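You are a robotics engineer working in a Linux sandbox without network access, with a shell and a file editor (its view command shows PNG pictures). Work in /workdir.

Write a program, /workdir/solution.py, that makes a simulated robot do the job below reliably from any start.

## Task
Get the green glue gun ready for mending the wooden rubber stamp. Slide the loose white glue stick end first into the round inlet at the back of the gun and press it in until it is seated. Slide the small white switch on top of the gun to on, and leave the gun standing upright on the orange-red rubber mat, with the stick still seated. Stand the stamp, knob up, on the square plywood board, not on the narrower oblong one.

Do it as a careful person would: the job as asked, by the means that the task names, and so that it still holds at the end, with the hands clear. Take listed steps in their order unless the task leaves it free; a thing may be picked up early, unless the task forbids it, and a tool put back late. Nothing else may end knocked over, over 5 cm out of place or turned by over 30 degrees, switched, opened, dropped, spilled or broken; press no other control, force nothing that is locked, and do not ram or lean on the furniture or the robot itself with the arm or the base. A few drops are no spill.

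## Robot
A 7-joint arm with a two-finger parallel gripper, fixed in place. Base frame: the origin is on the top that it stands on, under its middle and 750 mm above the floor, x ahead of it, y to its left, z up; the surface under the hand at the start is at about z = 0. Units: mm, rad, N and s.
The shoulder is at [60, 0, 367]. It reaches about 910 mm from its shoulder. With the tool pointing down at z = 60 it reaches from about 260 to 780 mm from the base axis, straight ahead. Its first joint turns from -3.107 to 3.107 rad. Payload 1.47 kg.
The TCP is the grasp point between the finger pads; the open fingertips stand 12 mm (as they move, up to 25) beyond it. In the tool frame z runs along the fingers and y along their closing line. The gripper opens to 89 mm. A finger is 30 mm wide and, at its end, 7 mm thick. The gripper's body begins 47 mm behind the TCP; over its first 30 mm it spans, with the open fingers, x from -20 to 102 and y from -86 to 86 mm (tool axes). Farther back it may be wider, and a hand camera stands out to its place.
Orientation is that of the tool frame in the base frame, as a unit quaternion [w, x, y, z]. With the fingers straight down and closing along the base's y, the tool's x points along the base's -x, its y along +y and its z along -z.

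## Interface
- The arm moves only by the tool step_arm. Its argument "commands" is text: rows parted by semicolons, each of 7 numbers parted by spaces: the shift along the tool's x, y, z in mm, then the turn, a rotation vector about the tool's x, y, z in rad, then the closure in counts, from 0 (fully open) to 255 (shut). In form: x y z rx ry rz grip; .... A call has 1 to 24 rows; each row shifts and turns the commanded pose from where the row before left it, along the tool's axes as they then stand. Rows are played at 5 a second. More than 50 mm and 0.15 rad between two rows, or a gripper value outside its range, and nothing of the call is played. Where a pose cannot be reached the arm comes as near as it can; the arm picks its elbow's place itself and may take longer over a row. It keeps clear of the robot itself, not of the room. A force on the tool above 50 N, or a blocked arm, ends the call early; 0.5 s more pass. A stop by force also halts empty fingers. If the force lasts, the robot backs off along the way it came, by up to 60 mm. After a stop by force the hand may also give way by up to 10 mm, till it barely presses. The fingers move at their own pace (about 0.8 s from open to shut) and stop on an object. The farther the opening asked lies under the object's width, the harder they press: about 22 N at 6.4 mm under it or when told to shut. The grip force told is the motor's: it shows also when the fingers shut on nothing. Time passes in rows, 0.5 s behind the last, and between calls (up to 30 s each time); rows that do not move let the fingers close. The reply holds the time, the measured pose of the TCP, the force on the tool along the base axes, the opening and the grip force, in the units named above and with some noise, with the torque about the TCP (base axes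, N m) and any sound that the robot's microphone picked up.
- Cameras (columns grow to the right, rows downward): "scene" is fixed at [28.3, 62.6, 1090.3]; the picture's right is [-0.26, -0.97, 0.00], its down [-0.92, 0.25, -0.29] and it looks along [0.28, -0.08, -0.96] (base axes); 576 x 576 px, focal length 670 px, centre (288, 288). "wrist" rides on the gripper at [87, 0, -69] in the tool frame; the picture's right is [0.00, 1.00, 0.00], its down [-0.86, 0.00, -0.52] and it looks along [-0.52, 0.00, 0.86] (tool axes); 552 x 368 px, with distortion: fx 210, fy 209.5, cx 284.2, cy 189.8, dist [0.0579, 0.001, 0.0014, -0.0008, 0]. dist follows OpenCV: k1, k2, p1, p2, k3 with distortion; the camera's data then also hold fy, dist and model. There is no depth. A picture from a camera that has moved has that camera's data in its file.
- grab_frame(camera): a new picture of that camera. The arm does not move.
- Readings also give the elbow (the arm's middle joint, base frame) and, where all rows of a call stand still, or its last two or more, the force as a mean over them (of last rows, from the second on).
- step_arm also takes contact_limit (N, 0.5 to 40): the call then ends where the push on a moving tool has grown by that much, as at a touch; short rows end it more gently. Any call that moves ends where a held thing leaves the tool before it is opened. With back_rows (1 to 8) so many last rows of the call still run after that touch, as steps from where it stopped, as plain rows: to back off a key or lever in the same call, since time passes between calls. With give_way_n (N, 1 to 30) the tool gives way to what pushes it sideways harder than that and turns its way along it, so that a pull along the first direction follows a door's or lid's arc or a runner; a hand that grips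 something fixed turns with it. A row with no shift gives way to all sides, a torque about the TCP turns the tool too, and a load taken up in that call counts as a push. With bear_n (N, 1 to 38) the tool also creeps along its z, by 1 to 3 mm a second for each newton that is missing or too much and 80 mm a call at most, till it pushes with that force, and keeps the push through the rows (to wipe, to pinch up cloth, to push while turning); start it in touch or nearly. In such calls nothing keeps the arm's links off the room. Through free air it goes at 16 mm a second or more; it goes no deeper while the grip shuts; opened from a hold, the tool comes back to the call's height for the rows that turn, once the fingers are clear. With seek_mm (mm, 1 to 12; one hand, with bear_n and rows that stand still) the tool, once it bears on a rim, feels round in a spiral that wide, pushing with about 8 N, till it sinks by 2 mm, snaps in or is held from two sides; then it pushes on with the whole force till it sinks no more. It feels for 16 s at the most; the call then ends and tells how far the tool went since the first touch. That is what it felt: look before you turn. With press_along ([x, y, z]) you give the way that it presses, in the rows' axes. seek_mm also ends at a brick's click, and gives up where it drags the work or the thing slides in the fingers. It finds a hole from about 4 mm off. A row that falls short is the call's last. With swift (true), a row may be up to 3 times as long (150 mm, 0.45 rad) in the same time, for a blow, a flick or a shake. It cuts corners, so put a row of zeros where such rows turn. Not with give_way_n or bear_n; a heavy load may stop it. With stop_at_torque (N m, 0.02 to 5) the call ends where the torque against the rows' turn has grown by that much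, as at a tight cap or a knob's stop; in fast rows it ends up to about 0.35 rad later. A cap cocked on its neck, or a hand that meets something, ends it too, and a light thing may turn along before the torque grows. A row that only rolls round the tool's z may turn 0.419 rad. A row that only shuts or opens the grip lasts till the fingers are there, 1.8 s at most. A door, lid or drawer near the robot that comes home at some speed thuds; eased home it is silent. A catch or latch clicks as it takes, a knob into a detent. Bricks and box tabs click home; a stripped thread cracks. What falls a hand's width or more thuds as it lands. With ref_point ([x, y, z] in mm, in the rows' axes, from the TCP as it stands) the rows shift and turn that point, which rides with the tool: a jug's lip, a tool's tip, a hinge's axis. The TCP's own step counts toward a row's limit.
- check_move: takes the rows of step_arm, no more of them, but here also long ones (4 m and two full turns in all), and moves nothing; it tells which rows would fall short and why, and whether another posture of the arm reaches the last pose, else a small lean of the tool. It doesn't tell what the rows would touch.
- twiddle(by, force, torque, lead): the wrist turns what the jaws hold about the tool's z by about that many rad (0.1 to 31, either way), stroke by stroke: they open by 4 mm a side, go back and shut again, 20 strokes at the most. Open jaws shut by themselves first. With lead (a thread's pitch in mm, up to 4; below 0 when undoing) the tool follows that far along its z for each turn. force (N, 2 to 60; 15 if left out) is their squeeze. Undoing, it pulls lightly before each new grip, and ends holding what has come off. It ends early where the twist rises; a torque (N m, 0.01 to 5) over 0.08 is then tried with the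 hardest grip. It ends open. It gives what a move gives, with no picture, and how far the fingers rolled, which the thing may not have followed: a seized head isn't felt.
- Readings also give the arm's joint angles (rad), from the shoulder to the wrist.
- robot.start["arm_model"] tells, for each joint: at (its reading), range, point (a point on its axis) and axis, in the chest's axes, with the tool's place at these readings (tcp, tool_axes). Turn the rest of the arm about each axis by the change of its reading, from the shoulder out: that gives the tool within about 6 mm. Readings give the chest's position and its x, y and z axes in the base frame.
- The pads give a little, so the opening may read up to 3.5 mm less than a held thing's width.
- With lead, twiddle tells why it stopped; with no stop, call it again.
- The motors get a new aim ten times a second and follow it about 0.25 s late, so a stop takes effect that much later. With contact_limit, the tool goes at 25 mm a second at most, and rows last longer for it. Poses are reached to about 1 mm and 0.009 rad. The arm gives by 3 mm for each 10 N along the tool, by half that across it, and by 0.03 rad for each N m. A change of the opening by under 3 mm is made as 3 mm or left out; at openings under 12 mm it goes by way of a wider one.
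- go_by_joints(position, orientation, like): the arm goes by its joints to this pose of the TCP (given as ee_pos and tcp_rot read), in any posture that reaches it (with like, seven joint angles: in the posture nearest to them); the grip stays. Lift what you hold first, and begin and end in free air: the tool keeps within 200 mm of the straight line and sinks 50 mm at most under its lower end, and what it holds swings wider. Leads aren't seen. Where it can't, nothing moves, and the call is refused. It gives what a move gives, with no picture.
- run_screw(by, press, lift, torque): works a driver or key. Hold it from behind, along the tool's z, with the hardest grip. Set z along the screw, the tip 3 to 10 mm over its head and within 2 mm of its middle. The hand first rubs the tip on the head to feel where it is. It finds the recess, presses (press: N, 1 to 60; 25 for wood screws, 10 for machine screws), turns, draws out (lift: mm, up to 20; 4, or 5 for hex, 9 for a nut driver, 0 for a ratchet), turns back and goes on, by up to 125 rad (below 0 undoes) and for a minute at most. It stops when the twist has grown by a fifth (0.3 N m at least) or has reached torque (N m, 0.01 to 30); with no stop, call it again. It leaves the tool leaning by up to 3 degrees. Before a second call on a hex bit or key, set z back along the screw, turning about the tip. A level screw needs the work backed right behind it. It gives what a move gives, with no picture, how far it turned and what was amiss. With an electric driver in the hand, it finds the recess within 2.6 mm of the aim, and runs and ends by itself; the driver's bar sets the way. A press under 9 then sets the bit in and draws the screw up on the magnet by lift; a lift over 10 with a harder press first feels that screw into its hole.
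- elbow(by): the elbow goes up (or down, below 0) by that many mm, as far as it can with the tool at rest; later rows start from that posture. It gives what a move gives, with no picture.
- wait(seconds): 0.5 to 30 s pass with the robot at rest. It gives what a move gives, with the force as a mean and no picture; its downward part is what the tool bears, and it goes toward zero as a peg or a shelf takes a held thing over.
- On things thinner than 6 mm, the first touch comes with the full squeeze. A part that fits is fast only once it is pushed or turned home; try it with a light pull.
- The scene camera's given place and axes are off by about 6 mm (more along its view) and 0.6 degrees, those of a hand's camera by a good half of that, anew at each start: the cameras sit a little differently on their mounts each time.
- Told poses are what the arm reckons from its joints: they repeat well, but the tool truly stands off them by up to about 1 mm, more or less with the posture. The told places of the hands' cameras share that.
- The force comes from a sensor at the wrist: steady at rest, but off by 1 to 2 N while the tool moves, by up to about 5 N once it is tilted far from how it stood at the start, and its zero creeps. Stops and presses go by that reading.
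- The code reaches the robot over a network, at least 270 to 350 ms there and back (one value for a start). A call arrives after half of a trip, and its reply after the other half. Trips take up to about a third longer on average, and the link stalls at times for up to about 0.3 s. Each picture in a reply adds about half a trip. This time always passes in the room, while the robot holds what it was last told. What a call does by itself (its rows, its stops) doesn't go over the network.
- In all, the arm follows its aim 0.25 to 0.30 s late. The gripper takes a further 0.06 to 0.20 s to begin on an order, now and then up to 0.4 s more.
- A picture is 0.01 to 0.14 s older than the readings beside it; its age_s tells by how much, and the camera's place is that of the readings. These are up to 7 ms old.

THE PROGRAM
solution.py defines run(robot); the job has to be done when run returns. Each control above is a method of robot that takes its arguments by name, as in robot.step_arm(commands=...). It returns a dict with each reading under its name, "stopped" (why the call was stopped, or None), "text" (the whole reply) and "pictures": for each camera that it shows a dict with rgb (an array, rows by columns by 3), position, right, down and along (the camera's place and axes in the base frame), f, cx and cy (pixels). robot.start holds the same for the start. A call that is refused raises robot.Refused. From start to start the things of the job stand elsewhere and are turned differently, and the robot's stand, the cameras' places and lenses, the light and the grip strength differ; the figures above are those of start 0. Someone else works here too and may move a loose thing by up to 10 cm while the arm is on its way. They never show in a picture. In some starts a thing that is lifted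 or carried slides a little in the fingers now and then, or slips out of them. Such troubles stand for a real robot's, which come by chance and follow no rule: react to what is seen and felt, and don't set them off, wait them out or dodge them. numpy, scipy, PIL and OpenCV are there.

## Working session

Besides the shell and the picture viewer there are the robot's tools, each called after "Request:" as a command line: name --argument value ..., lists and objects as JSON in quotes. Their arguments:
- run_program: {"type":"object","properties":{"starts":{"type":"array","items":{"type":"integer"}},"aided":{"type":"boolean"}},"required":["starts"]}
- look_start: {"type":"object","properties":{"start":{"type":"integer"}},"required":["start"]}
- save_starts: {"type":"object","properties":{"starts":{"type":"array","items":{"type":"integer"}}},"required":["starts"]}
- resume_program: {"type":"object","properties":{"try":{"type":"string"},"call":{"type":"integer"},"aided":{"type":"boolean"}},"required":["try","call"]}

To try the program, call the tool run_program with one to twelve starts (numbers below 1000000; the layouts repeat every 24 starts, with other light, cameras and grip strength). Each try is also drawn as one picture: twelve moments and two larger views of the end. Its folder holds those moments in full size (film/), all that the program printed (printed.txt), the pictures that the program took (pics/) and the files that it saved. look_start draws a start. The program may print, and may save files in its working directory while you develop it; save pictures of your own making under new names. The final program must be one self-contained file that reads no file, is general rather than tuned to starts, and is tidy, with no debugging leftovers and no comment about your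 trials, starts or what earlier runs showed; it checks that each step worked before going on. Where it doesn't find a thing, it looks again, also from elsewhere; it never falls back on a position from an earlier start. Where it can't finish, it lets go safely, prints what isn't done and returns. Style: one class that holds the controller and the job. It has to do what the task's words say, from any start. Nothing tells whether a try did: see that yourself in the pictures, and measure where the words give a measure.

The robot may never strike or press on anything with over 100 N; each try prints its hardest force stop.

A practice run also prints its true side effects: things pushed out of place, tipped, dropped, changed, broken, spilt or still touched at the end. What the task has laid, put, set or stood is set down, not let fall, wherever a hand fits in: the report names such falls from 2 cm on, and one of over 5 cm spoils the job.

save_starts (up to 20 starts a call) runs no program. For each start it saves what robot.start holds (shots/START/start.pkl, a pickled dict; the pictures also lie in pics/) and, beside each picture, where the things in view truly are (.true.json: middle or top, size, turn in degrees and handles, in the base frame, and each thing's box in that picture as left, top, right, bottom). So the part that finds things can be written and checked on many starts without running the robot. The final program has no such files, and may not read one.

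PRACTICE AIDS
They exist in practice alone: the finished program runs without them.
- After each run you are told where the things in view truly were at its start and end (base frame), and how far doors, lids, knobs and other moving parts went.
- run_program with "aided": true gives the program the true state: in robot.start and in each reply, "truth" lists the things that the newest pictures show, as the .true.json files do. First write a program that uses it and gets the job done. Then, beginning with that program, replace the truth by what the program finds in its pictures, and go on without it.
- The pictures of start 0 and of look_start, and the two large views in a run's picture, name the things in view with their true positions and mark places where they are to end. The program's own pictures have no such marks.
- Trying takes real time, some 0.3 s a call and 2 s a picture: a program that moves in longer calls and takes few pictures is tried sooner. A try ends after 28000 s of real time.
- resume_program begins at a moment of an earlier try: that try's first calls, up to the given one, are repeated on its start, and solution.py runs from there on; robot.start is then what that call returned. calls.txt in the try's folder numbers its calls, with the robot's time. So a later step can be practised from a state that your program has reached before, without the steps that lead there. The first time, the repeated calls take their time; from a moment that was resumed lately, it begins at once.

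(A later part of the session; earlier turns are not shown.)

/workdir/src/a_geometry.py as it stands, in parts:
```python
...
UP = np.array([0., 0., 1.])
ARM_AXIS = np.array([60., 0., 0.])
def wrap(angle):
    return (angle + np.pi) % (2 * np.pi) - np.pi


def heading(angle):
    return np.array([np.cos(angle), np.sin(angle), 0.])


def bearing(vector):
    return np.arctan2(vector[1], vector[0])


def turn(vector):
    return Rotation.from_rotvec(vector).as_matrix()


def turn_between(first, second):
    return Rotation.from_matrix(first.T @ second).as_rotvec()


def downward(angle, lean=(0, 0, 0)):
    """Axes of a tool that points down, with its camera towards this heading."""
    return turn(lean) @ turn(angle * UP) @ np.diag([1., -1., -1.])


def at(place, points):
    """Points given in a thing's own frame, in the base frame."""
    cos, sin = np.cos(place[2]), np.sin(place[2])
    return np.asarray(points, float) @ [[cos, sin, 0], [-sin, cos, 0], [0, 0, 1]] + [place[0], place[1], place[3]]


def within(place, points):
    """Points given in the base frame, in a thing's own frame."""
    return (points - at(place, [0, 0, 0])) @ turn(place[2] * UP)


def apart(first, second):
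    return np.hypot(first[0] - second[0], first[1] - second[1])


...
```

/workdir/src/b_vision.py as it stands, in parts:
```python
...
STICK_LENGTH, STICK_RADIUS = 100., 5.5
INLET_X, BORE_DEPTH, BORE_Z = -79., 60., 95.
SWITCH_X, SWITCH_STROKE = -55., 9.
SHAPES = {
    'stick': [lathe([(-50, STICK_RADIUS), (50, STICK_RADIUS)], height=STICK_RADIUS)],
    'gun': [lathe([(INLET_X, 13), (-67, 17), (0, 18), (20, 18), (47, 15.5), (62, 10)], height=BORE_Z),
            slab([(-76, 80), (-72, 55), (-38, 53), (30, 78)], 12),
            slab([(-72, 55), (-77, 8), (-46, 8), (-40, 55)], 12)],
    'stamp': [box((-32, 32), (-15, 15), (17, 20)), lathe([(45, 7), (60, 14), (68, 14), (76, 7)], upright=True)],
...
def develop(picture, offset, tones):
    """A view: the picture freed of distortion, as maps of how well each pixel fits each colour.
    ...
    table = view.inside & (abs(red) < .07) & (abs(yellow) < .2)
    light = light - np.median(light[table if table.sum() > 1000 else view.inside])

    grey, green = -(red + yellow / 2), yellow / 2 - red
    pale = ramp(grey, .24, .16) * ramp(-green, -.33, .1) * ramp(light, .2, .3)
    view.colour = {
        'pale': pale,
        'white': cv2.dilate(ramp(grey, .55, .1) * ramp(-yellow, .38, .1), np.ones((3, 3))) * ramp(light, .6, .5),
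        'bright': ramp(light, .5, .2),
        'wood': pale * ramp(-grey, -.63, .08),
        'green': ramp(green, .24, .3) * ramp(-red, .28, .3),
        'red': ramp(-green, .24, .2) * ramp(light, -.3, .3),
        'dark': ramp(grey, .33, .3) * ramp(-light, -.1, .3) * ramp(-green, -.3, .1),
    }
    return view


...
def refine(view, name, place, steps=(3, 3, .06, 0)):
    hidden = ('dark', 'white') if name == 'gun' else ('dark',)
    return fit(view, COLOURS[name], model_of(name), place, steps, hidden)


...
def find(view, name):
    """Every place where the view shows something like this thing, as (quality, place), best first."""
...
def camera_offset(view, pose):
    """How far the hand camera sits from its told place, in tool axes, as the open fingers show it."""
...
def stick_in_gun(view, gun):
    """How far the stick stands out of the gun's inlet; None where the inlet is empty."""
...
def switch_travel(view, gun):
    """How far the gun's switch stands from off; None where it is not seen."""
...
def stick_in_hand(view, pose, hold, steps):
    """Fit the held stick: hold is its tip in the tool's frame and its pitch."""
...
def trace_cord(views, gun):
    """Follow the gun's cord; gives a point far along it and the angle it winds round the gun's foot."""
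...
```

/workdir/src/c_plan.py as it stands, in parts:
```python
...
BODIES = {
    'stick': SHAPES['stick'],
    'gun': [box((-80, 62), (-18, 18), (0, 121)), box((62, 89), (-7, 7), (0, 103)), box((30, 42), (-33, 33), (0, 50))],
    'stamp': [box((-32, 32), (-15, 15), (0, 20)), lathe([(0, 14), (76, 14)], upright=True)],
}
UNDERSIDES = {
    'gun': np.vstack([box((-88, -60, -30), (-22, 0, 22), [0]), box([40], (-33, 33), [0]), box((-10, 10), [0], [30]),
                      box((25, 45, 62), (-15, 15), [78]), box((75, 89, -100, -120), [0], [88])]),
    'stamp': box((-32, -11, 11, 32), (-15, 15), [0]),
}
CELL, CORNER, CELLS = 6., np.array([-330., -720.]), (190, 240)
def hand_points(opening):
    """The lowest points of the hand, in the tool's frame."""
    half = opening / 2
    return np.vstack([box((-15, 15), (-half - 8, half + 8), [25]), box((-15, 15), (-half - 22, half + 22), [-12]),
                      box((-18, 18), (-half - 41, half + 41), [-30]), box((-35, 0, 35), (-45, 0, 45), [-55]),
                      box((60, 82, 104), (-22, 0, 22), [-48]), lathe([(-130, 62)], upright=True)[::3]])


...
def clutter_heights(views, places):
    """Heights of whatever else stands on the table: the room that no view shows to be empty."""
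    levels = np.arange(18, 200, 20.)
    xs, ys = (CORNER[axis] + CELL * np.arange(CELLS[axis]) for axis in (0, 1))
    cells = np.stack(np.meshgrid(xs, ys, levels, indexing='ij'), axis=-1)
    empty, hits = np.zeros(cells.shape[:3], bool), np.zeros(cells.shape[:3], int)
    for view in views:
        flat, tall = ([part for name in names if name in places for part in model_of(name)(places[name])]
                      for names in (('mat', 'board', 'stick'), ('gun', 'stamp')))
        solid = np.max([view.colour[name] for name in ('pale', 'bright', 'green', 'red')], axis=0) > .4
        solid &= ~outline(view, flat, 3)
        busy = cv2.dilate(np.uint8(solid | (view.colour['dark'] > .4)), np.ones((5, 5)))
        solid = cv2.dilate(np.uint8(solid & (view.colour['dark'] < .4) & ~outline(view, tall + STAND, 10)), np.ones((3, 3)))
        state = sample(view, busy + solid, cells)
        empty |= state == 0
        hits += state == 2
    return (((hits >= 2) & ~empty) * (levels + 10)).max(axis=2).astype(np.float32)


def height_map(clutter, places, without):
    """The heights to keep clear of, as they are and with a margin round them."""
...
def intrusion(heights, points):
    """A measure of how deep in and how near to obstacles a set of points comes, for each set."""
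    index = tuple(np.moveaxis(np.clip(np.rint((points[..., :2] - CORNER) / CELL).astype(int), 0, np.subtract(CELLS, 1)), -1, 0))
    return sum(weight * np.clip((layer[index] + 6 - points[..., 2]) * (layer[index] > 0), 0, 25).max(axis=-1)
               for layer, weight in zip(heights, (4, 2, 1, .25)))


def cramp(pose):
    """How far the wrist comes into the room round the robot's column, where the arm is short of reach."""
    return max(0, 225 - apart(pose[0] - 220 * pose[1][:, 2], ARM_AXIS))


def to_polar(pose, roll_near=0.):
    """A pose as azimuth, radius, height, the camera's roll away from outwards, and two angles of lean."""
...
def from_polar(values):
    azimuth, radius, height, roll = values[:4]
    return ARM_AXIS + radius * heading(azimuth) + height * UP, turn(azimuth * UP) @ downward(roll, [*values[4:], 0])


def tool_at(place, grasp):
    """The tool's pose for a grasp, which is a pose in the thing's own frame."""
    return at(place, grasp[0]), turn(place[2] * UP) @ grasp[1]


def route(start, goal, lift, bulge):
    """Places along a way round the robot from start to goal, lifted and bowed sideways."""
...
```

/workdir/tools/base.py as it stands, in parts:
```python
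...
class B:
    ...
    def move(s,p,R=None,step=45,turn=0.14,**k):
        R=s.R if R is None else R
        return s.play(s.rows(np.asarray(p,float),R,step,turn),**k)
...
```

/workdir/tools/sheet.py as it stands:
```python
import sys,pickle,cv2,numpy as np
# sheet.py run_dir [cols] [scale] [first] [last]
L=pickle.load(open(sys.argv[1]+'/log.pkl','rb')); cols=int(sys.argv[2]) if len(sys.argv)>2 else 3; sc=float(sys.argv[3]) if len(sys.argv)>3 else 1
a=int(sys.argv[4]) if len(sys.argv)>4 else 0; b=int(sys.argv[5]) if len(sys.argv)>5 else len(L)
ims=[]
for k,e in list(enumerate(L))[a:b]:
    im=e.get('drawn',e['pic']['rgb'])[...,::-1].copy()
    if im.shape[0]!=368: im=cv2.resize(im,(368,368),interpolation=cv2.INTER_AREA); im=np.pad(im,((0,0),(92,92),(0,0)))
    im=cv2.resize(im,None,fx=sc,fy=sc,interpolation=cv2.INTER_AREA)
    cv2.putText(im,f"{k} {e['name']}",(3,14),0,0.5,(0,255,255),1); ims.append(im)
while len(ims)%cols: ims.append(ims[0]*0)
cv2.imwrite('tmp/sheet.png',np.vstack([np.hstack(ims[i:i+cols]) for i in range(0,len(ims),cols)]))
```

View /workdir/tmp/f.png

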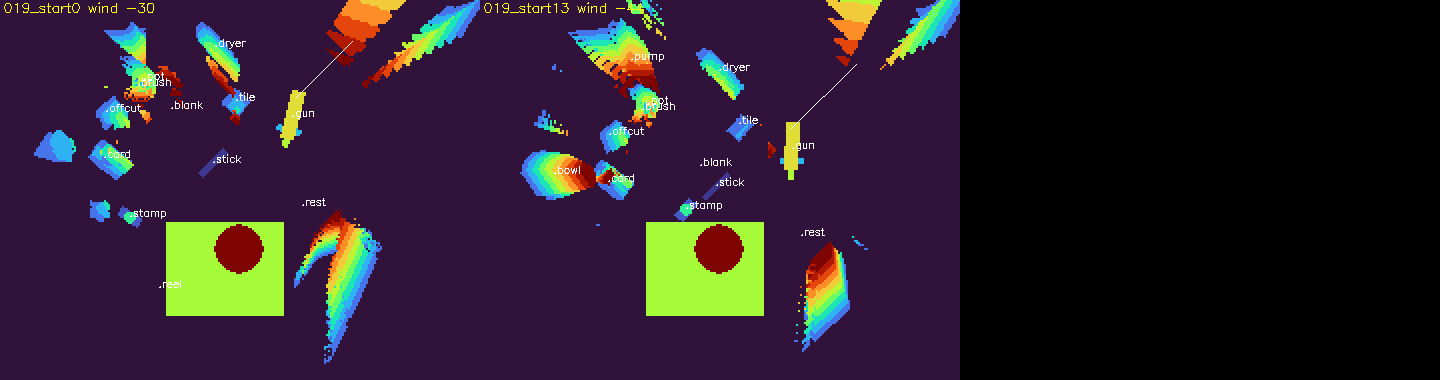

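```bash
cd /workdir && sed -i "s/'bright': ramp(light, .5, .2)/'bright': ramp(light, .65, .2)/" src/b_vision.py && sed -i "s/for name in ('pale', 'bright', 'green', 'red')\], axis=0) > .4/for name in ('pale', 'bright', 'green', 'red')], axis=0) > .6/" src/c_plan.py && cat > src/d_job.py <<'E'


CRUISE = 230.          # height of the TCP at which the empty hand clears everything on the table
FINGERTIP = 25.        # how far the nearly shut fingers reach beyond the TCP
FINGER_EDGE = 15.      # half a finger's width
STICK_TIP = 65.        # how far the held stick reaches out from the TCP, towards the camera
SEATED = STICK_LENGTH - BORE_DEPTH
LEAST_QUALITY = {'stick': .45, 'gun': .3, 'stamp': .4, 'board': .55, 'mat': .3}


class GlueGunJob:
    """Drives the arm and does the job. A step that goes wrong raises RuntimeError and is tried afresh."""

    def __init__(self, robot):
        self.robot = robot
        self.note(robot.start)
        self.aim = self.pose                  # the pose last commanded, from which rows count
        self.grip = 0
        self.offset = np.zeros(3)             # the hand camera's shift on its mount
        self.tones = {'wrist': [], 'scene': []}
        self.places = {}                      # where each thing was last seen
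        self.decoys = []                      # look-alikes, as (name, place)
        self.clutter = np.zeros(CELLS, np.float32)
        self.held = None                      # the thing in the hand and the TCP's height when it stands
        self.pressed = False
        self.undone = ['seat the glue stick', 'switch the gun on', 'stand the gun on the mat', 'stand the stamp on the board']

    # Moving

    def note(self, reply):
        w, x, y, z = reply['tcp_rot']
        self.pose = np.array(reply['ee_pos'], float), Rotation.from_quat([x, y, z, w]).as_matrix()
        self.reply = reply
        return reply

    def rows(self, path, step, angle):
        """Rows that lead through a list of poses, each with the pose at which it ends."""
        rows, (point, axes) = [], self.aim
        for goal, goal_axes in path:
            rotation = turn_between(axes, goal_axes)
            count = int(max(1, np.ceil(np.linalg.norm(goal - point) / step), np.ceil(np.linalg.norm(rotation) / angle)))
            shift = (goal - point) / count
            for _ in range(count):
                text = ' '.join(f'{value:.4f}' for value in [*axes.T @ shift, *rotation / count])
                point, axes = point + shift, axes @ turn(rotation / count)
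                rows.append((f'{text} {self.grip}', (point, axes)))
        return rows

    def reachable(self, path):
        rows = self.rows(path[::-(len(path) // 16 + 1)][::-1], 1000, 3.)
        return not self.robot.check_move(commands='; '.join(text for text, _ in rows)).get('would fall short')

    def follow(self, path, step=45., angle=.14, touch=None):
        """Move through a list of poses. With touch (N), stop at a contact and tell whether there was one."""
        rows = self.rows(path, step, angle)
        options = {'contact_limit': touch} if touch else {}
        for first in range(0, len(rows), 24):
            texts, poses = zip(*rows[first:first + 24])
            self.note(self.robot.step_arm(commands='; '.join(texts), **options))
            point, axes = poses[-1]
            rotation = turn_between(axes, self.pose[1])
            if self.reply['stopped'] or np.linalg.norm(self.pose[0] - point) > 5 or np.linalg.norm(rotation) > .05:
                self.aim = self.pose
                if touch and self.reply['stopped']:
                    return True
                raise RuntimeError(f"the arm stopped short: {self.reply['stopped'] or 'out of reach'}")
        self.aim = (point + self.pose[0]) / 2, axes @ turn(rotation / 2)
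        return False

    def shift(self, vector, **options):
        return self.follow([(self.aim[0] + vector, self.aim[1])], **options)

    def settle(self, goal, tolerance=.4):
        """Work off what is left between the measured pose and a goal close by."""
        for _ in range(4):
            error, rotation = goal[0] - self.pose[0], turn_between(self.pose[1], goal[1])
            if np.linalg.norm(error) < tolerance and np.linalg.norm(rotation) < tolerance / 70:
                break
            self.follow([(self.aim[0] + error, self.aim[1] @ turn(rotation))], step=15)

    def open_to(self, opening):
        self.grip = int(np.clip(255 * (1 - opening / 88.8), 0, 255))
        self.follow([self.aim])

    def way_to(self, goal, cruise=CRUISE):
        """Poses that lead up, round the robot and down to the goal, without winding up the wrist."""
        start, end = to_polar(self.aim, -self.reply['joint angles'][6]), to_polar(goal)
        if abs(end[3] - start[3]) > 5 and abs(end[3]) > 2.9:
            end = to_polar(goal, start[3])
        corners = [start, start.copy(), end.copy(), end]
        for corner in corners[1:3]:
            corner[2] = max(corner[2], cruise)
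        path = []
        for first, second in zip(corners, corners[1:]):
            change = second - first
            count = np.ceil(max(np.hypot(change[0] * max(first[1], second[1]), np.hypot(*change[1:3])) / 44,
                                (abs(change[0] + change[3]) + np.hypot(*change[4:])) / .135, abs(change[3]) / .2))
            path += [from_polar(first + change * share) for share in np.linspace(0, 1, int(count) + 1)[1:]]
        return path or [goal]

    def travel(self, goal, cruise=CRUISE):
        self.follow(self.way_to(goal, cruise))

    def unwind(self, goal):
        """Go to a high pose by the joints, into a posture with the elbow up and room to move."""
        x, y, z, w = Rotation.from_matrix(goal[1]).as_quat()
        azimuth, _, _, roll = to_polar(goal)[:4]
        try:
            self.note(self.robot.go_by_joints(position=goal[0].tolist(), orientation=[w, x, y, z],
                                              like=[float(azimuth), -.2, 0, 2.3, 0, 1.1, float(-roll)]))
            self.aim = self.pose
        except self.robot.Refused:
            self.travel(goal, 330)

    # Looking

    def look(self, camera='wrist'):
        picture = self.robot.grab_frame(camera=camera)['pictures'][camera]
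        return develop(picture, self.pose[1] @ self.offset if camera == 'wrist' else 0, self.tones[camera])

    def overlook(self, azimuth, radius=350):
        return from_polar([azimuth, radius, 340, 0, 0, -.3])

    def survey(self):
        """Look over the table with both cameras, find all the things and map the clutter."""
        self.open_to(88.8)
        if self.pose[0][2] < 300:
            self.travel(self.overlook(to_polar(self.pose)[0]))
        side = 1 if self.pose[0][1] > 0 else -1
        stations = [(1.25, 320), (.7, 400), (.3, 290), (-.1, 430), (-.55, 300), (-1.1, 370)]
        near, poses, far = [], [], []
        for index, (azimuth, radius) in enumerate(stations[::side]):
            (self.travel if index else self.unwind)(self.overlook(azimuth, radius))
            near.append(self.look())
            poses.append(self.pose)
            if index in (0, len(stations) - 1):
                far.append(self.look('scene'))
        change = np.median([camera_offset(view, pose)[1] for view, pose in zip(near, poses)], axis=0)
        self.offset = self.offset + change
        for view, pose in zip(near, poses):
            view.eye += pose[1] @ change
        for name in SHAPES:
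            seen = [(quality * weight, place) for views, weight in ((near, 1), (far, .6)) for view in views
                    for quality, place in self.candidates(view, name) if quality > LEAST_QUALITY[name] - .1]
            self.places.pop(name, None)
            if seen:
                self.places[name] = max(seen, key=lambda one: one[0] + sum(
                    quality ** 2 for quality, place in seen if apart(place, one[1]) < 35))[1]
        self.clutter = clutter_heights(near, self.places)

    def candidates(self, view, name):
        return [(quality, place) for quality, place in find(view, name)
                if not any(name == kind and apart(place, decoy) < 25 for kind, decoy in self.decoys)]

    def lies_on(self, place, name, points, margin):
        if name not in self.places:
            return False
        local = within(self.places[name], at(place, points))
        return (abs(local[:, :2]) < SHAPES[name][0][:, :2].max(axis=0) - margin).all()

    def see(self, name, view):
        """Bring a thing's place up to date from a view; tells whether the view shows it."""
        known = self.places[name]
        quality, place = refine(view, name, known)
        if quality < LEAST_QUALITY[name] + .15 or apart(place, known) > 10:
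            others = [entry for entry in self.candidates(view, name) if apart(entry[1], known) < 220]
            quality, place = max([(quality, place)] + others, key=lambda entry: entry[0])
        if quality < LEAST_QUALITY[name]:
            return False
        supports = [SHAPES[flat][0][0, 2] for flat in ('mat', 'board')
                    if name in BODIES and self.lies_on(place, flat, [[-30 * (name == 'gun'), 0, 0]], 0)]
        if place[3] != max(supports, default=0):
            place = refine(view, name, [*place[:3], max(supports, default=0)])[1]
        self.places[name] = place
        return True

    def locate(self, name):
        """Look at a thing from close by. Where it is not seen, look from other sides, then all over again."""
        for _ in range(2):
            for roll, height in ((0, CRUISE), (.9, 290), (-.9, 290)) if name in self.places else ():
                place = self.places[name]
                azimuth = bearing(place[:2] - ARM_AXIS[:2])
                point = at(place, [0, 0, 0]) + 45 * heading(azimuth + roll)
                self.travel(from_polar([bearing(point - ARM_AXIS), np.clip(apart(point, ARM_AXIS), 250, 680), height, roll, 0, 0]))
                if self.see(name, self.look()):
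                    return self.places[name]
            if name in self.places:
                self.decoys.append((name, self.places[name]))
            self.survey()
            self.decoys = [entry for entry in self.decoys if name in self.places or entry[0] != name]
        raise RuntimeError(f'the {name} is not to be found')

    def close_in(self, name, grasp, opening, stand_off):
        """Hover over a grasp till a picture shows the thing where the hand expects it."""
        self.open_to(opening)
        self.travel(self.above(name, grasp, stand_off))
        before = self.places[name]
        view = self.look()
        if not self.see(name, view) or apart(self.places[name], before) > 12:
            raise RuntimeError(f'the {name} is no longer where it was')
        symmetry = 2 * np.pi if name == 'gun' else np.pi
        change = (self.places[name][2] - before[2] + symmetry / 2) % symmetry - symmetry / 2
        self.places[name][2] = before[2] + change
        if abs(change) > .25:
            raise RuntimeError(f'the {name} has turned')

    def above(self, name, grasp, height):
        point, axes = tool_at(self.places[name], grasp)
        return point - height * axes[:, 2], axes

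    # Gripping and carrying

    def crowding(self, heights, pose, opening):
        return intrusion(heights, pose[0] + hand_points(opening) @ pose[1].T) + cramp(pose)

    def first_in_reach(self, options, what):
        """The cheapest of some (cost, path, choice) whose path the arm can follow."""
        for _, path, choice in sorted(options, key=lambda option: option[0])[:14]:
            if self.reachable(path()):
                return choice
        raise RuntimeError(f'{what} is out of reach')

    def pick(self, name, grasp, widths):
        """Come down on a thing and shut the fingers; they have to end within the given widths."""
        self.follow([self.above(name, grasp, 45)])
        self.settle(self.above(name, grasp, 45), 1.)
        goal = self.above(name, grasp, 0)
        if self.follow([(goal[0] + self.aim[0] - self.pose[0], goal[1])], step=5, touch=6):
            self.shift(-40 * goal[1][:, 2])
            raise RuntimeError(f'the fingers met something on their way down to the {name}')
        self.settle(goal, .7)
        self.open_to(0)
        self.held = name, self.pose[0][2] - self.places[name][3]
        if not widths[0] < self.reply['opening'] < widths[1]:
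            raise RuntimeError(f'the fingers have missed the {name}')
        self.width = self.reply['opening']

    def check_hold(self):
        if self.reply['opening'] < self.width / 2:
            name, self.held = self.held[0], None
            raise RuntimeError(f'the {name} has slipped out of the fingers')

    def plan_route(self, name, grasp, goals, lifts):
        """The ways to carry a thing to one of some (cost, place), as (cost, poses, place), cheapest first."""
        heights = height_map(self.clutter, self.places, name)
        load = np.vstack([UNDERSIDES[name], grasp[0] + hand_points(30) @ grasp[1].T])
        start, options = self.places[name], []
        for cost, goal in goals:
            cost += 2 * intrusion(heights, at(goal, load))
            for lift in lifts:
                for bulge in range(-150, 151, 30):
                    way = route(start, goal, lift, bulge)
                    wrists = np.array([at(place, grasp[0] - 220 * grasp[1][:, 2]) for place in way[::2]])
                    tight = np.clip(225 - apart(wrists.T, ARM_AXIS), 0, None).mean()
                    depths = intrusion(heights, np.array([at(place, load) for place in way]))
                    options.append((cost + depths.mean() + depths.max() / 2 + tight + abs(bulge) / 40 + lift / 5, way, goal))
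        return sorted(options, key=lambda option: option[0])

    def carry(self, name, grasp, way, goal, step, angle):
        self.follow([tool_at(way[0], grasp)], step=8)
        self.check_hold()
        path = [tool_at(place, grasp) for place in way[1:]]
        self.follow(path, step, angle)
        self.check_hold()
        self.places[name] = np.array([*goal[:2], way[-1][2], goal[3]])
        self.set_down(goal[3])

    def set_down(self, height):
        """Lower the held thing till it stands on a support of this height, let go and draw back."""
        name, standing = self.held
        rest = height + standing
        if not self.shift((rest + 6 - self.pose[0][2]) * UP, step=5, touch=6):
            self.shift((rest - 1.5 - self.pose[0][2]) * UP, step=1.5, touch=5)
        self.open_to(self.width + 8)
        self.open_to(self.width + 26)
        self.held = None
        self.shift(-70 * self.aim[1][:, 2], step=20)

    # The glue stick

    def over_gun(self, x, z, flip=0):
        return tool_at(self.places['gun'], (np.array([x, 0., z]), downward(flip)))

    def fetch_stick(self):
        place, gun = self.locate('stick'), self.places['gun']
        heights = height_map(self.clutter, self.places, 'stick')
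        options = []
        for flip in (0, np.pi):
            for tip in (STICK_TIP, STICK_TIP - 8, STICK_TIP + 7):
                grasp = (STICK_LENGTH / 2 - tip) * heading(flip) + (FINGERTIP + 1.5) * UP, downward(flip)
                pose = tool_at(place, grasp)
                swing = abs(to_polar(pose)[3] - to_polar(self.over_gun(-100, 0))[3])
                cost = self.crowding(heights, pose, 28) + 2 * swing + abs(tip - STICK_TIP)
                options.append((cost, lambda pose=pose: self.way_to(pose), (grasp, tip)))
        grasp, tip = self.first_in_reach(options, 'the stick')
        self.close_in('stick', grasp, 28, 85)
        self.pick('stick', grasp, (7, 13))
        return np.array([tip, 0, self.held[1] - STICK_RADIUS, 0])

    def insert_stick(self):
        hold = self.fetch_stick()
        self.shift(25 * UP, step=8)
        self.check_hold()
        quality, hold = stick_in_hand(self.look(), self.pose, hold, (3, 1, 0, 0))
        self.travel(self.over_gun(-45, 180), 180)
        self.check_hold()
        view = self.look()
        self.debug_hold(view, hold)
        if not self.see('gun', view):
            raise RuntimeError('the gun is no longer where it was')
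        for rise in (0, 1.5, -1.5, 3, -3):
            if self.enter(hold, rise):
                break
        else:
            raise RuntimeError('the stick does not enter the inlet')
        self.follow([self.at_inlet(hold, FINGER_EDGE + 6 - hold[0], rise)], step=4, touch=6)
        self.check_hold()
        self.open_to(24)
        self.held = None
        self.shift(40 * UP, step=15)

    def at_inlet(self, hold, gap, rise):
        """The pose at which the held stick's tip is this far before the inlet."""
        axes = downward(0) @ turn([0, -hold[3], 0])
        return tool_at(self.places['gun'], (np.array([INLET_X - gap, 0, BORE_Z + .2 + rise]) - axes @ hold[:3], axes))

    def line_up(self, hold):
        """Measure the gun's back and the stick's tip in one picture; gives how far the gun was off."""
        view = self.look()
        quality, hold[:] = stick_in_hand(view, self.pose, hold, (2, 1, 0, 0))
        before = self.places['gun']
        quality, self.places['gun'] = refine(view, 'gun', before, (2, 2, 0, 0))
        return within(before, at(self.places['gun'], [0, 0, 0]))

    def enter(self, hold, rise):
        """Bring the stick's tip a little way into the inlet; a tip that misses pushes the gun along."""
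        point, axes = self.at_inlet(hold, 12, rise)
        if self.pose[0][2] > point[2] + 20:
            self.follow([(np.array([*point[:2], self.aim[0][2]]), axes), (point + 35 * UP, axes)], step=25)
        if self.follow([(point, axes)], step=5, touch=5):
            raise RuntimeError('the stick met something behind the gun')
        self.check_hold()
        self.line_up(hold)
        self.settle(self.at_inlet(hold, 4, rise))
        self.line_up(hold)
        self.settle(self.at_inlet(hold, 3, rise), .3)
        self.shift(10 * heading(self.places['gun'][2]), step=2)
        self.check_hold()
        view = self.look()
        before = self.places['gun']
        self.places['gun'] = refine(view, 'gun', before, (2, 2, 0, 0))[1]
        return within(before, at(self.places['gun'], [0, 0, 0]))[0] < 3.5

    def press_stick(self, length):
        """Push the stick's end with the shut fingers till the gun itself gives."""
        behind = INLET_X - FINGER_EDGE
        height = BORE_Z - 11 + FINGERTIP
        self.open_to(0)
        self.travel(self.over_gun(behind - length - 9, height + 35), 170)
        if self.follow([self.over_gun(behind - length - 9, height)], step=5, touch=5):
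            raise RuntimeError('the fingers met something behind the stick')
        self.settle(self.over_gun(behind - length - 7, height), .8)
        self.follow([self.over_gun(behind - SEATED - 2, height)], step=4)
        self.follow([self.over_gun(behind - SEATED + 3, height)], step=1)
        self.debug_force()
        self.follow([self.over_gun(behind - SEATED - 6, height)], step=3)
        self.pressed = True

    # The switch

    def slide_switch(self, travel, bear_down):
        """Push the switch from behind, or, where that has not done, drag it under a light pressure."""
        self.open_to(0)
        if bear_down:
            start, height, stroke = SWITCH_X + travel, 121 + FINGERTIP, SWITCH_STROKE - travel + 2
            self.travel(self.over_gun(start, height + 8), 170)
            self.follow([self.over_gun(start, height - 4)], step=1, touch=4)
        else:
            start, height, stroke = SWITCH_X + travel - 6.5 - FINGER_EDGE - 5, 114 + FINGERTIP, SWITCH_STROKE - travel + 7.5
            self.travel(self.over_gun(start, height + 15), 170)
            if self.follow([self.over_gun(start, height)], step=3, touch=4):
                raise RuntimeError('the fingers met something behind the switch')
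            self.settle(self.over_gun(start, height), .6)
        ahead = heading(self.places['gun'][2])
        self.shift(stroke * ahead, step=1.5)
        self.debug_force()
        self.shift(4 * UP - (0 if bear_down else 4) * ahead, step=3)

    # The gun

    def inspect_gun(self):
        """Look at the gun from above; gives how far the stick stands out and how far the switch is slid."""
        for _ in range(3):
            if 'gun' not in self.places:
                self.locate('gun')
            flip = 0 if abs(to_polar(self.over_gun(-20, 0))[3]) < 3.2 else np.pi
            self.travel(self.over_gun(-30, CRUISE))
            self.open_to(88.8)
            before, view = self.places['gun'], self.look()
            if not self.see('gun', view):
                self.locate('gun')
            elif apart(before, self.places['gun']) < 15 and abs(wrap(before[2] - self.places['gun'][2])) < .2:
                travel = switch_travel(view, self.places['gun'])
                if travel is not None:
                    return stick_in_gun(view, self.places['gun']), travel
        raise RuntimeError('the gun cannot be made out')

    def move_gun(self):
        gun = self.places['gun']
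        azimuth = bearing(gun[:2] - ARM_AXIS[:2])
        views = []
        for side in (.25, -.35):
            self.travel(self.overlook(azimuth + side, np.clip(apart(gun, ARM_AXIS), 320, 480)))
            views.append(self.look())
        anchor, winding = trace_cord(views, gun)
        mat = self.locate('mat')
        away = gun[2] + winding
        away += wrap(bearing(at(mat, [0, 0, 0]) - anchor) - away)
        goals = []
        for turns in range(-2, 3):
            angle = gun[2] + wrap(2 * (mat[2] - gun[2])) / 2 + turns * np.pi
            twist = max(0, abs(angle - away) - 1.4)
            for along in (0, -15, 15, -28, 28) if twist < 1 else ():
                goal = np.array([*(at(mat, [0, 0, 0]) + along * heading(angle))[:2], angle, 6])
                goals.append((150 * twist + 3 * abs(angle - gun[2]) + abs(along) / 4, goal))
        options = []
        for flip in (0, np.pi):
            grasp = np.array([-43., 0, 87]), downward(flip)
            roll = to_polar(tool_at(gun, grasp))[3]
            for cost, way, goal in self.plan_route('gun', grasp, goals, (28, 55, 90))[:40:4]:
                end = roll + goal[2] - gun[2] - bearing(goal[:2] - ARM_AXIS[:2]) + azimuth
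                cost += 100 * max(0, abs(end) - 2.8, abs(roll) - 2.8)
                options.append((cost, lambda grasp=grasp, way=way: self.way_to(tool_at(gun, grasp)) + [
                    tool_at(place, grasp) for place in way], (grasp, way, goal)))
        grasp, way, goal = self.first_in_reach(options, 'the way to the mat')
        self.debug_plan(winding, anchor, way, goal)
        self.close_in('gun', grasp, 62, 125)
        self.pick('gun', grasp, (26, 37))
        way = way + np.linspace(1, 0, len(way))[:, None] * [*(self.places['gun'] - gun)[:3], 0]
        self.carry('gun', grasp, way, goal, 16, .1)

    def prepare_gun(self):
        """Do whichever of the gun's steps is next; tells whether all of them hold."""
        length, travel = self.inspect_gun()
        self.debug_state(length, travel)
        seated = length is not None and length < SEATED + 2 and self.pressed
        on = travel > SWITCH_STROKE - 2
        placed = self.lies_on(self.places['gun'], 'mat', UNDERSIDES['gun'][:11], 6)
        if length is None:
            self.pressed = False
            self.insert_stick()
        elif not seated:
            self.places.pop('stick', None)
            self.press_stick(length)
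        elif not on:
            self.slides += 1
            self.slide_switch(travel, self.slides % 2 == 0)
        elif not placed:
            self.move_gun()
        return seated and on and placed

    # The stamp

    def stand_stamp(self):
        """Carry the stamp to the board unless it stands there; tells whether it does."""
        board = self.locate('board')
        stamp = self.locate('stamp')
        if self.lies_on(stamp, 'board', UNDERSIDES['stamp'], 2):
            return True
        heights = height_map(self.clutter, self.places, 'stamp')
        azimuth = bearing(stamp[:2] - ARM_AXIS[:2])
        swing = bearing(board[:2] - ARM_AXIS[:2]) - azimuth
        goals = [(3 * abs(extra), np.array([*board[:2], stamp[2] + swing + extra, 5])) for extra in (0, .7, -.7, 1.4, -1.4)]
        options = []
        for roll in (0, .6, -.6, 1.2, -1.2, 1.8, -1.8, 2.4, -2.4):
            for lean in (0, .2, .4, .55):
                axes = turn((azimuth - stamp[2]) * UP) @ downward(roll, (0, lean, 0))
                grasp = 64 * UP - 8 * axes[:, 2], axes
                pose = tool_at(stamp, grasp)
                cost, goal = min(((cost + self.crowding(heights, tool_at(goal, grasp), 52), goal) for cost, goal in goals),
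                                 key=lambda entry: entry[0])
                cost += self.crowding(heights, pose, 52) + 3 * abs(roll) + 20 * lean
                options.append((cost, lambda pose=pose, grasp=grasp, goal=goal: self.way_to(pose) + [
                    tool_at(place, grasp) for place in route(stamp, goal, 20, 0)[-1:]], grasp))
        grasp = self.first_in_reach(options, 'the stamp')
        self.close_in('stamp', grasp, 54, 85)
        self.pick('stamp', grasp, (21, 31))
        options = [(cost, lambda way=way: [tool_at(place, grasp) for place in way], (way, goal))
                   for cost, way, goal in self.plan_route('stamp', grasp, goals, (18, 45, 90, 135))[:120:4]]
        way, goal = self.first_in_reach(options, 'the way to the board')
        self.debug_plan(0, 0, way, goal)
        self.carry('stamp', grasp, way, goal, 25, .12)
        return False

    # The whole job

    def recover(self):
        """Put down whatever is in the hand, where it is, and lift the hand clear."""
        if self.held and self.reply['opening'] > 4:
            self.set_down(0)
        self.held = None

    def attempt(self, step, tries):
        for _ in range(tries):
            try:
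                if step():
                    return True
            except (RuntimeError, self.robot.Refused) as trouble:
                print(f'Trying again: {trouble}.')
                self.recover()
        return False

    def run(self):
        self.slides = 0
        self.survey()
        done = self.attempt(self.prepare_gun, 9), self.attempt(self.stand_stamp, 4)
        self.travel(self.overlook(to_polar(self.pose)[0]))
        print(done)


def run(robot):
    GlueGunJob(robot).run()
E
cat > src/z_dev.py <<'E'


import pickle, time
NAMES={'stick':'hot melt stick','gun':'glue gun','stamp':'rubber stamp','board':'plywood coaster blank','mat':'iron rest'}
class Dev(GlueGunJob):
    def __init__(s, robot):
        s.truth={}; s.log=[]; s.stage='start'; s.lines=[]; s.t0=time.time()
        super().__init__(robot)
    def say(s,*a,loud=False):
        line=f"[{s.reply['time']:.0f}] "+' '.join(str(np.round(x,1)) if isinstance(x,(np.ndarray,float)) else str(x) for x in a)
        s.lines.append(line)
        if loud: print(line)
    def take(s,rep):
        for t in rep.get('truth') or []: s.truth[t['name']]=t
    def note(s,rep):
        s.take(rep); r=super().note(rep)
        extra=[l for l in rep['text'].split('\n') if l.split(':')[0] not in ('time','ee_pos','tcp_rot','ft_force','ft_torque','opening','finger_force','joint angles','elbow','chest position','chest axes','mean force') and not l.startswith('joints allow')]
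        if rep['stopped'] or (extra and rep['time']>0): s.say('   reply',s.pose[0],'F',rep['ft_force'],'op',rep['opening'],rep['stopped'],[e[:150] for e in extra])
        return r
    def true(s,n):
        t=s.truth.get(NAMES[n])
        if t is None: return None
        c=t.get('centre',t.get('top')); return np.array([c[0],c[1],np.radians(t['yaw']+(90 if n in('stick','mat') else 0)),0])
    def err(s,n):
        t=s.true(n)
        if t is None or n not in s.places: return ''
        p=s.places[n]; per={'gun':2*np.pi,'board':np.pi/2}.get(n,np.pi)
        return np.array([*within(t,at(p,[0,0,0]))[:2],np.degrees((p[2]-t[2]+per/2)%per-per/2)])
    def look(s,camera='wrist'):
        rep=s.robot.grab_frame(camera=camera); s.take(rep); picture=rep['pictures'][camera]
        s.log.append(dict(name=s.stage,cam=camera,pic=picture,pose=s.pose,truth=dict(s.truth),opening=s.reply['opening'],offset=s.offset.copy(),places={k:v.copy() for k,v in s.places.items()},tones=list(s.tones[camera])))
        return develop(picture, s.pose[1] @ s.offset if camera == 'wrist' else 0, s.tones[camera])
    def see(s,n,view):
        before=s.places[n].copy(); ok=super().see(n,view); q=refine(view,n,s.places[n])[0]
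        s.say(f'  see #{len(s.log)-1}',n,ok,f'q={q:.2f}','shift',float(apart(before,s.places[n])),'err',s.err(n),loud=not ok or apart(before,s.places[n])>15); return ok
    def survey(s):
        s.stage='survey'; super().survey(); s.say('survey offset',s.offset,*[x for n in SHAPES for x in (n,s.err(n) if n in s.places else 'MISSING')])
    def line_up(s,hold):
        d=super().line_up(hold); s.say(f'  line_up #{len(s.log)-1}',d,'hold',hold,'err',s.err('gun'),'stick',s.truth.get(NAMES['stick'],{}).get('centre')); return d
    def enter(s,hold,rise):
        ok=super().enter(hold,rise); s.say('  enter',rise,ok,'F',s.reply['ft_force'],loud=not ok); return ok
    def first_in_reach(s,options,what):
        n=s.checks=0; c=super().first_in_reach(options,what); s.say('  plan',what,'checks',s.checks,'cost',float(sorted(o[0] for o in options)[s.checks-1])); return c
    def reachable(s,path):
        s.checks=getattr(s,'checks',0)+1; return super().reachable(path)
    def pick(s,n,g,w):
        super().pick(n,g,w); s.say('  picked',n,s.reply['opening'],s.pose[0],'polar',to_polar(s.pose)[3:],'j',np.array(s.reply['joint angles']))
    def debug_hold(s,view,hold): s.say('  hold',hold,*stick_in_hand(view,s.pose,hold,(3,1,2,.03)))
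    def debug_force(s):
        s.say('  force',np.array(s.reply['ft_force'])@turn(s.places['gun'][2]*UP))
    def debug_plan(s,w,a,way,goal): s.say('  route wind',float(np.degrees(w)),'anchor',a,'lift',way[0][3],'turn',float(np.degrees(way[-1][2]-way[0][2])),'mid',way[10][:2],'goal',goal[:2])
    def debug_state(s,length,travel):
        T=s.truth; tl=None
        if NAMES['stick'] in T and NAMES['gun'] in T: tl=float(INLET_X+50-within(s.true('gun'),np.array(T[NAMES['stick']]['centre']))[0])
        s.say('state length',length,'true',tl,'switch',travel,'true',T.get('glue gun switch',{}).get('now'),'tilt',T.get(NAMES['gun'],{}).get('tilt'))
def _stage(name):
    def f(s,*a,**k):
        s.stage=name; s.say('>',name); return getattr(GlueGunJob,name)(s,*a,**k)
    setattr(Dev,name,f)
for _n in ('insert_stick','press_stick','slide_switch','inspect_gun','move_gun','stand_stamp','recover'): _stage(_n)
def run(robot):
    job=Dev(robot)
    try: job.run()
    finally:
        job.say('real',time.time()-job.t0)
        open('dev.txt','w').write('\n'.join(job.lines)+'\n'); pickle.dump(job.log,open('log.pkl','wb')); pickle.dump(job.clutter,open('clutter.pkl','wb'))
E
cat > tools/build.sh <<'E'
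#!/bin/bash
cd /workdir; cat src/a_geometry.py src/b_vision.py src/c_plan.py src/d_job.py > solution.py
[ "$1" = dev ] && cat src/z_dev.py >> solution.py
python -m py_compile solution.py && wc -l solution.py
E
chmod +x tools/build.sh; tools/build.sh dev
```

```text
1016 solution.py
```

Request:
run_program --starts '[10]' --aided true

```text
start 10: the program ran to its end; ended at 311 s after 179 calls; force stops 0; side effects: none; picture: runs/020_start10/film.png
truly, at the start (base frame, mm): hot melt stick middle [318.0, 78.0, 5.0], turned -135.0 degrees; glue gun inlet top [429.0, -96.0, 95.0], turned -76.0 degrees; glue gun switch middle [442.0, -130.0, 117.0], slid to 0.0 (shut 0.0, open 9.0); rubber stamp middle [187.0, 323.0, 38.0], turned 84.0 degrees; plywood coaster blank middle [436.0, 97.0, 3.0], turned 51.0 degrees; glue gun middle [422.0, -78.0, 56.0], turned 111.0 degrees; iron rest top [232.0, -204.0, 6.0], turned -134.0 degrees; dryer switch middle [647.0, 53.0, 58.0], slid to 0.0 (shut 0.0, open 9.0); glue drip tile middle [503.0, 8.0, 3.0], turned 49.0 degrees
truly, at the end (base frame, mm): hot melt stick middle [299.0, -269.0, 100.0], turned 45.0 degrees; glue gun inlet top [263.0, -235.0, 101.0], turned -76.0 degrees; glue gun switch middle [282.0, -253.0, 123.0], slid to 8.9 (shut 0.0, open 9.0); rubber stamp middle [438.0, 96.0, 43.0], turned 70.0 degrees; plywood coaster blank middle [436.0, 97.0, 3.0], turned 51.0 degrees; glue gun middle [249.0, -222.0, 62.0], turned 137.0 degrees; grey mug middle [-93.0, 384.0, 51.0], turned 71.0 degrees; ribbon reel middle [-57.0, 240.0, 8.0], turned 5.0 degrees; blank gift card middle [332.0, 403.0, 0.0], its own corners [[324.0, 329.0, 0.0], [400.0, 431.0, 0.0], [340.0, 477.0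, 0.0], [263.0, 375.0, 0.0]], 100% lying open; patchwork ball middle [-84.0, 657.0, 129.0], turned 45.0 degrees; scrap bowl middle [354.0, 566.0, 26.0], turned 45.0 degrees
truly, parts that move: glue gun switch slides from 0 (shut) to 9 (open) mm: 0 at the start, 0 to 8.9 on the way, 8.9 at the end; dryer switch slides from 0 (shut) to 9 (open) mm: 0 at the start, 0 to 0 on the way, 0 at the end; glue gun trigger slides from 0 (shut) to 13 (open) mm: -0 at the start, -0 to -0 on the way, -0 at the end
[221]   see #28 stamp False q=-0.38 shift 0.0 err [ 0.3  0.8 -0.5]
[225]   see #29 stamp False q=-0.71 shift 0.0 err [ 0.3  0.8 -0.5]
[229]   see #30 stamp False q=-0.42 shift 0.0 err [ 0.3  0.8 -0.5]
[265]   see #39 stamp True q=0.47 shift 31.1 err [238.  370.7 -66.8]
[271]   see #40 stamp False q=0.35 shift 0.0 err [238.  370.7 -66.8]
Trying again: the stamp is no longer where it was.
[279]   see #42 stamp False q=0.39 shift 0.0 err [238.  370.7 -66.8]
[283]   see #43 stamp True q=0.44 shift 15.9 err [230.  384.4 -21.3]
[289]   see #44 stamp False q=0.37 shift 0.0 err [230.  384.4 -21.3]
Trying again: the stamp is no longer where it was.
[298]   see #46 stamp False q=0.34 shift 0.0 err [230.  384.4 -21.3]
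[308]   see #48 stamp True q=0.41 shift 18.4 err [236.3 369.  -65. ]
Trying again: the stamp is no longer where it was.
(True, False)
```

```bash
cd /workdir && head -62 runs/020_start10/dev.txt | cut -c1-230; tail -1 runs/020_start10/dev.txt; python tools/sheet.py runs/020_start10 4 0.72 8 32
```

```text
[19] survey offset [-1.4  0.5 -0.9] stick [ 1.2 -1.5  0.2] gun [-4.4  1.2 -0.8] stamp [ 1.5 -1.1  0. ] board [-0.3 -2.4  0.1] mat [ 2.4 -1.3  0.6]
[19] > inspect_gun
[33]   see #8 gun True q=0.80 shift 3.1 err [-1.5  0.1  0.2]
[33] state length None true -211.9 switch 1.5 true 0.0 tilt 0
[33] > insert_stick
[37]   see #9 stick True q=0.87 shift 1.3 err [ 1.9 -0.4  0.2]
[37]   plan the stick checks 1 cost 0.5
[45]   see #10 stick True q=0.92 shift 1.6 err [ 0.4 -0.8  0.1]
[56]   picked stick 10.3 [328.6  66.7  26.6] polar [ 2.1 -0.   0. ] j [ 2.2 -0.6 -2.3  2.7 -1.6  0.4 -1. ]
[61]   hold [65.3 -0.6 21.1  0. ] 0.5 [66.4 -1.  17.6  0. ]
[61]   see #12 gun True q=0.79 shift 0.2 err [-1.6  0.3  0. ]
[66]   line_up #13 [6. 0. 0.] hold [64.6 -0.4 21.1  0. ] err [4.3 0.4 0. ] stick [473.0, -212.0, 95.0]
[71]   line_up #14 [0.  0.3 0. ] hold [63.2 -0.8 21.1  0. ] err [4.4 0.7 0. ] stick [468.0, -198.0, 95.0]
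[79]   enter 0 True F [-0.1, -0.3, -0.3]
[85] > inspect_gun
[89]   see #16 gun True q=0.79 shift 6.0 err [-1.4  0.2  0.1]
[89] state length 46.8 true 51.8 switch 1.7 true 0.0 tilt 0
[89] > press_stick
[104]   force [-1.9 -0.   0. ]
[105] > inspect_gun
[110]   see #17 gun True q=0.80 shift 1.9 err [-1.4  0.3  0.3]
[110] state length 37.9 true 40.1 switch 2.0 true 0.0 tilt 0
[110] > slide_switch
[119]   force [-1.4  0.  -0.6]
[120] > inspect_gun
[124]   see #18 gun True q=0.80 shift 0.4 err [-1.   0.1  0.4]
[124] state length 37.8 true 40.1 switch 10.9 true 8.9 tilt 0
[124] > move_gun
[134]   see #21 mat True q=0.96 shift 2.3 err [ 0.1 -1.8  0.8]
[134]   plan the way to the mat checks 1 cost 13.9
[134]   route wind 8.2 anchor [ 622.4 -431.2    0. ] lift 34.0 turn 24.4 mid [ 345.8 -170.3] goal [ 251.2 -224.5]
[139]   see #22 gun True q=0.70 shift 2.9 err [-3.8  0.8  0.4]
[148]   picked gun 29.7 [ 439.5 -119.4   87.1] polar [-0.9 -0.  -0. ] j [ 0.2  0.3 -0.5  2.5  0.4  0.4  0.6]
[159]    reply [ 282.3 -253.7   93.8] F [0.1, -0.4, -3.0] op 29.7 stopped in row 6: the force on the tool changed by as much as was asked; the commanded pose now lies on the row's line, as far along as the tool got ["stopped in ro
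[164] > inspect_gun
[173]   see #23 gun True q=0.69 shift 2.8 err [-0.6  0.2 -0.2]
[173] state length 37.0 true 39.6 switch 11.4 true 8.9 tilt 0
[173] > stand_stamp
[182]   see #24 board True q=1.00 shift 1.3 err [ 0.5 -1.3  0.3]
[186]   see #25 stamp True q=0.95 shift 0.3 err [ 1.7 -0.9 -0.5]
[186]   plan the stamp checks 1 cost 2.1
[190]   see #26 stamp True q=0.97 shift 0.3 err [ 1.5 -0.6 -0.7]
[202]   picked stamp 27.6 [187.7 324.7  72.3] polar [-0.  0. -0.] j [ 0.7  0.3  0.4  2.7 -0.5  0.3  0.4]
[202]   plan the way to the board checks 1 cost 13.8
[202]   route wind 0.0 anchor 0 lift 23.0 turn -13.9 mid [235.6 133.5] goal [437.4  96.6]
[217] > stand_stamp
[219]   see #27 board True q=1.00 shift 0.2 err [ 0.6 -1.5  0.5]
[221]   see #28 stamp False q=-0.38 shift 0.0 err [ 0.3  0.8 -0.5]
[225]   see #29 stamp False q=-0.71 shift 0.0 err [ 0.3  0.8 -0.5]
[229]   see #30 stamp False q=-0.42 shift 0.0 err [ 0.3  0.8 -0.5]
[253] survey offset [-1.4  0.4 -1.1] stick [ 995.  -254.8   89.9] gun [-1.2  1.1 -1.3] stamp [220.5 345.   -1.5] board [ 1.1 -2.3  0.3] mat [2.8 0.3 0.4]
[265]   see #39 stamp True q=0.47 shift 31.1 err [238.  370.7 -66.8]
[265]   plan the stamp checks 1 cost 1.8
[271]   see #40 stamp False q=0.35 shift 0.0 err [238.  370.7 -66.8]
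[271] > recover
[271] > stand_stamp
[275]   see #41 board True q=1.00 shift 1.2 err [ 0.6 -1.2  0.2]
[279]   see #42 stamp False q=0.39 shift 0.0 err [238.  370.7 -66.8]
[283]   see #43 stamp True q=0.44 shift 15.9 err [230.  384.4 -21.3]
[283]   plan the stamp checks 1 cost 1.8
[289]   see #44 stamp False q=0.37 shift 0.0 err [230.  384.4 -21.3]
[289] > recover
[311] real 253.5
```

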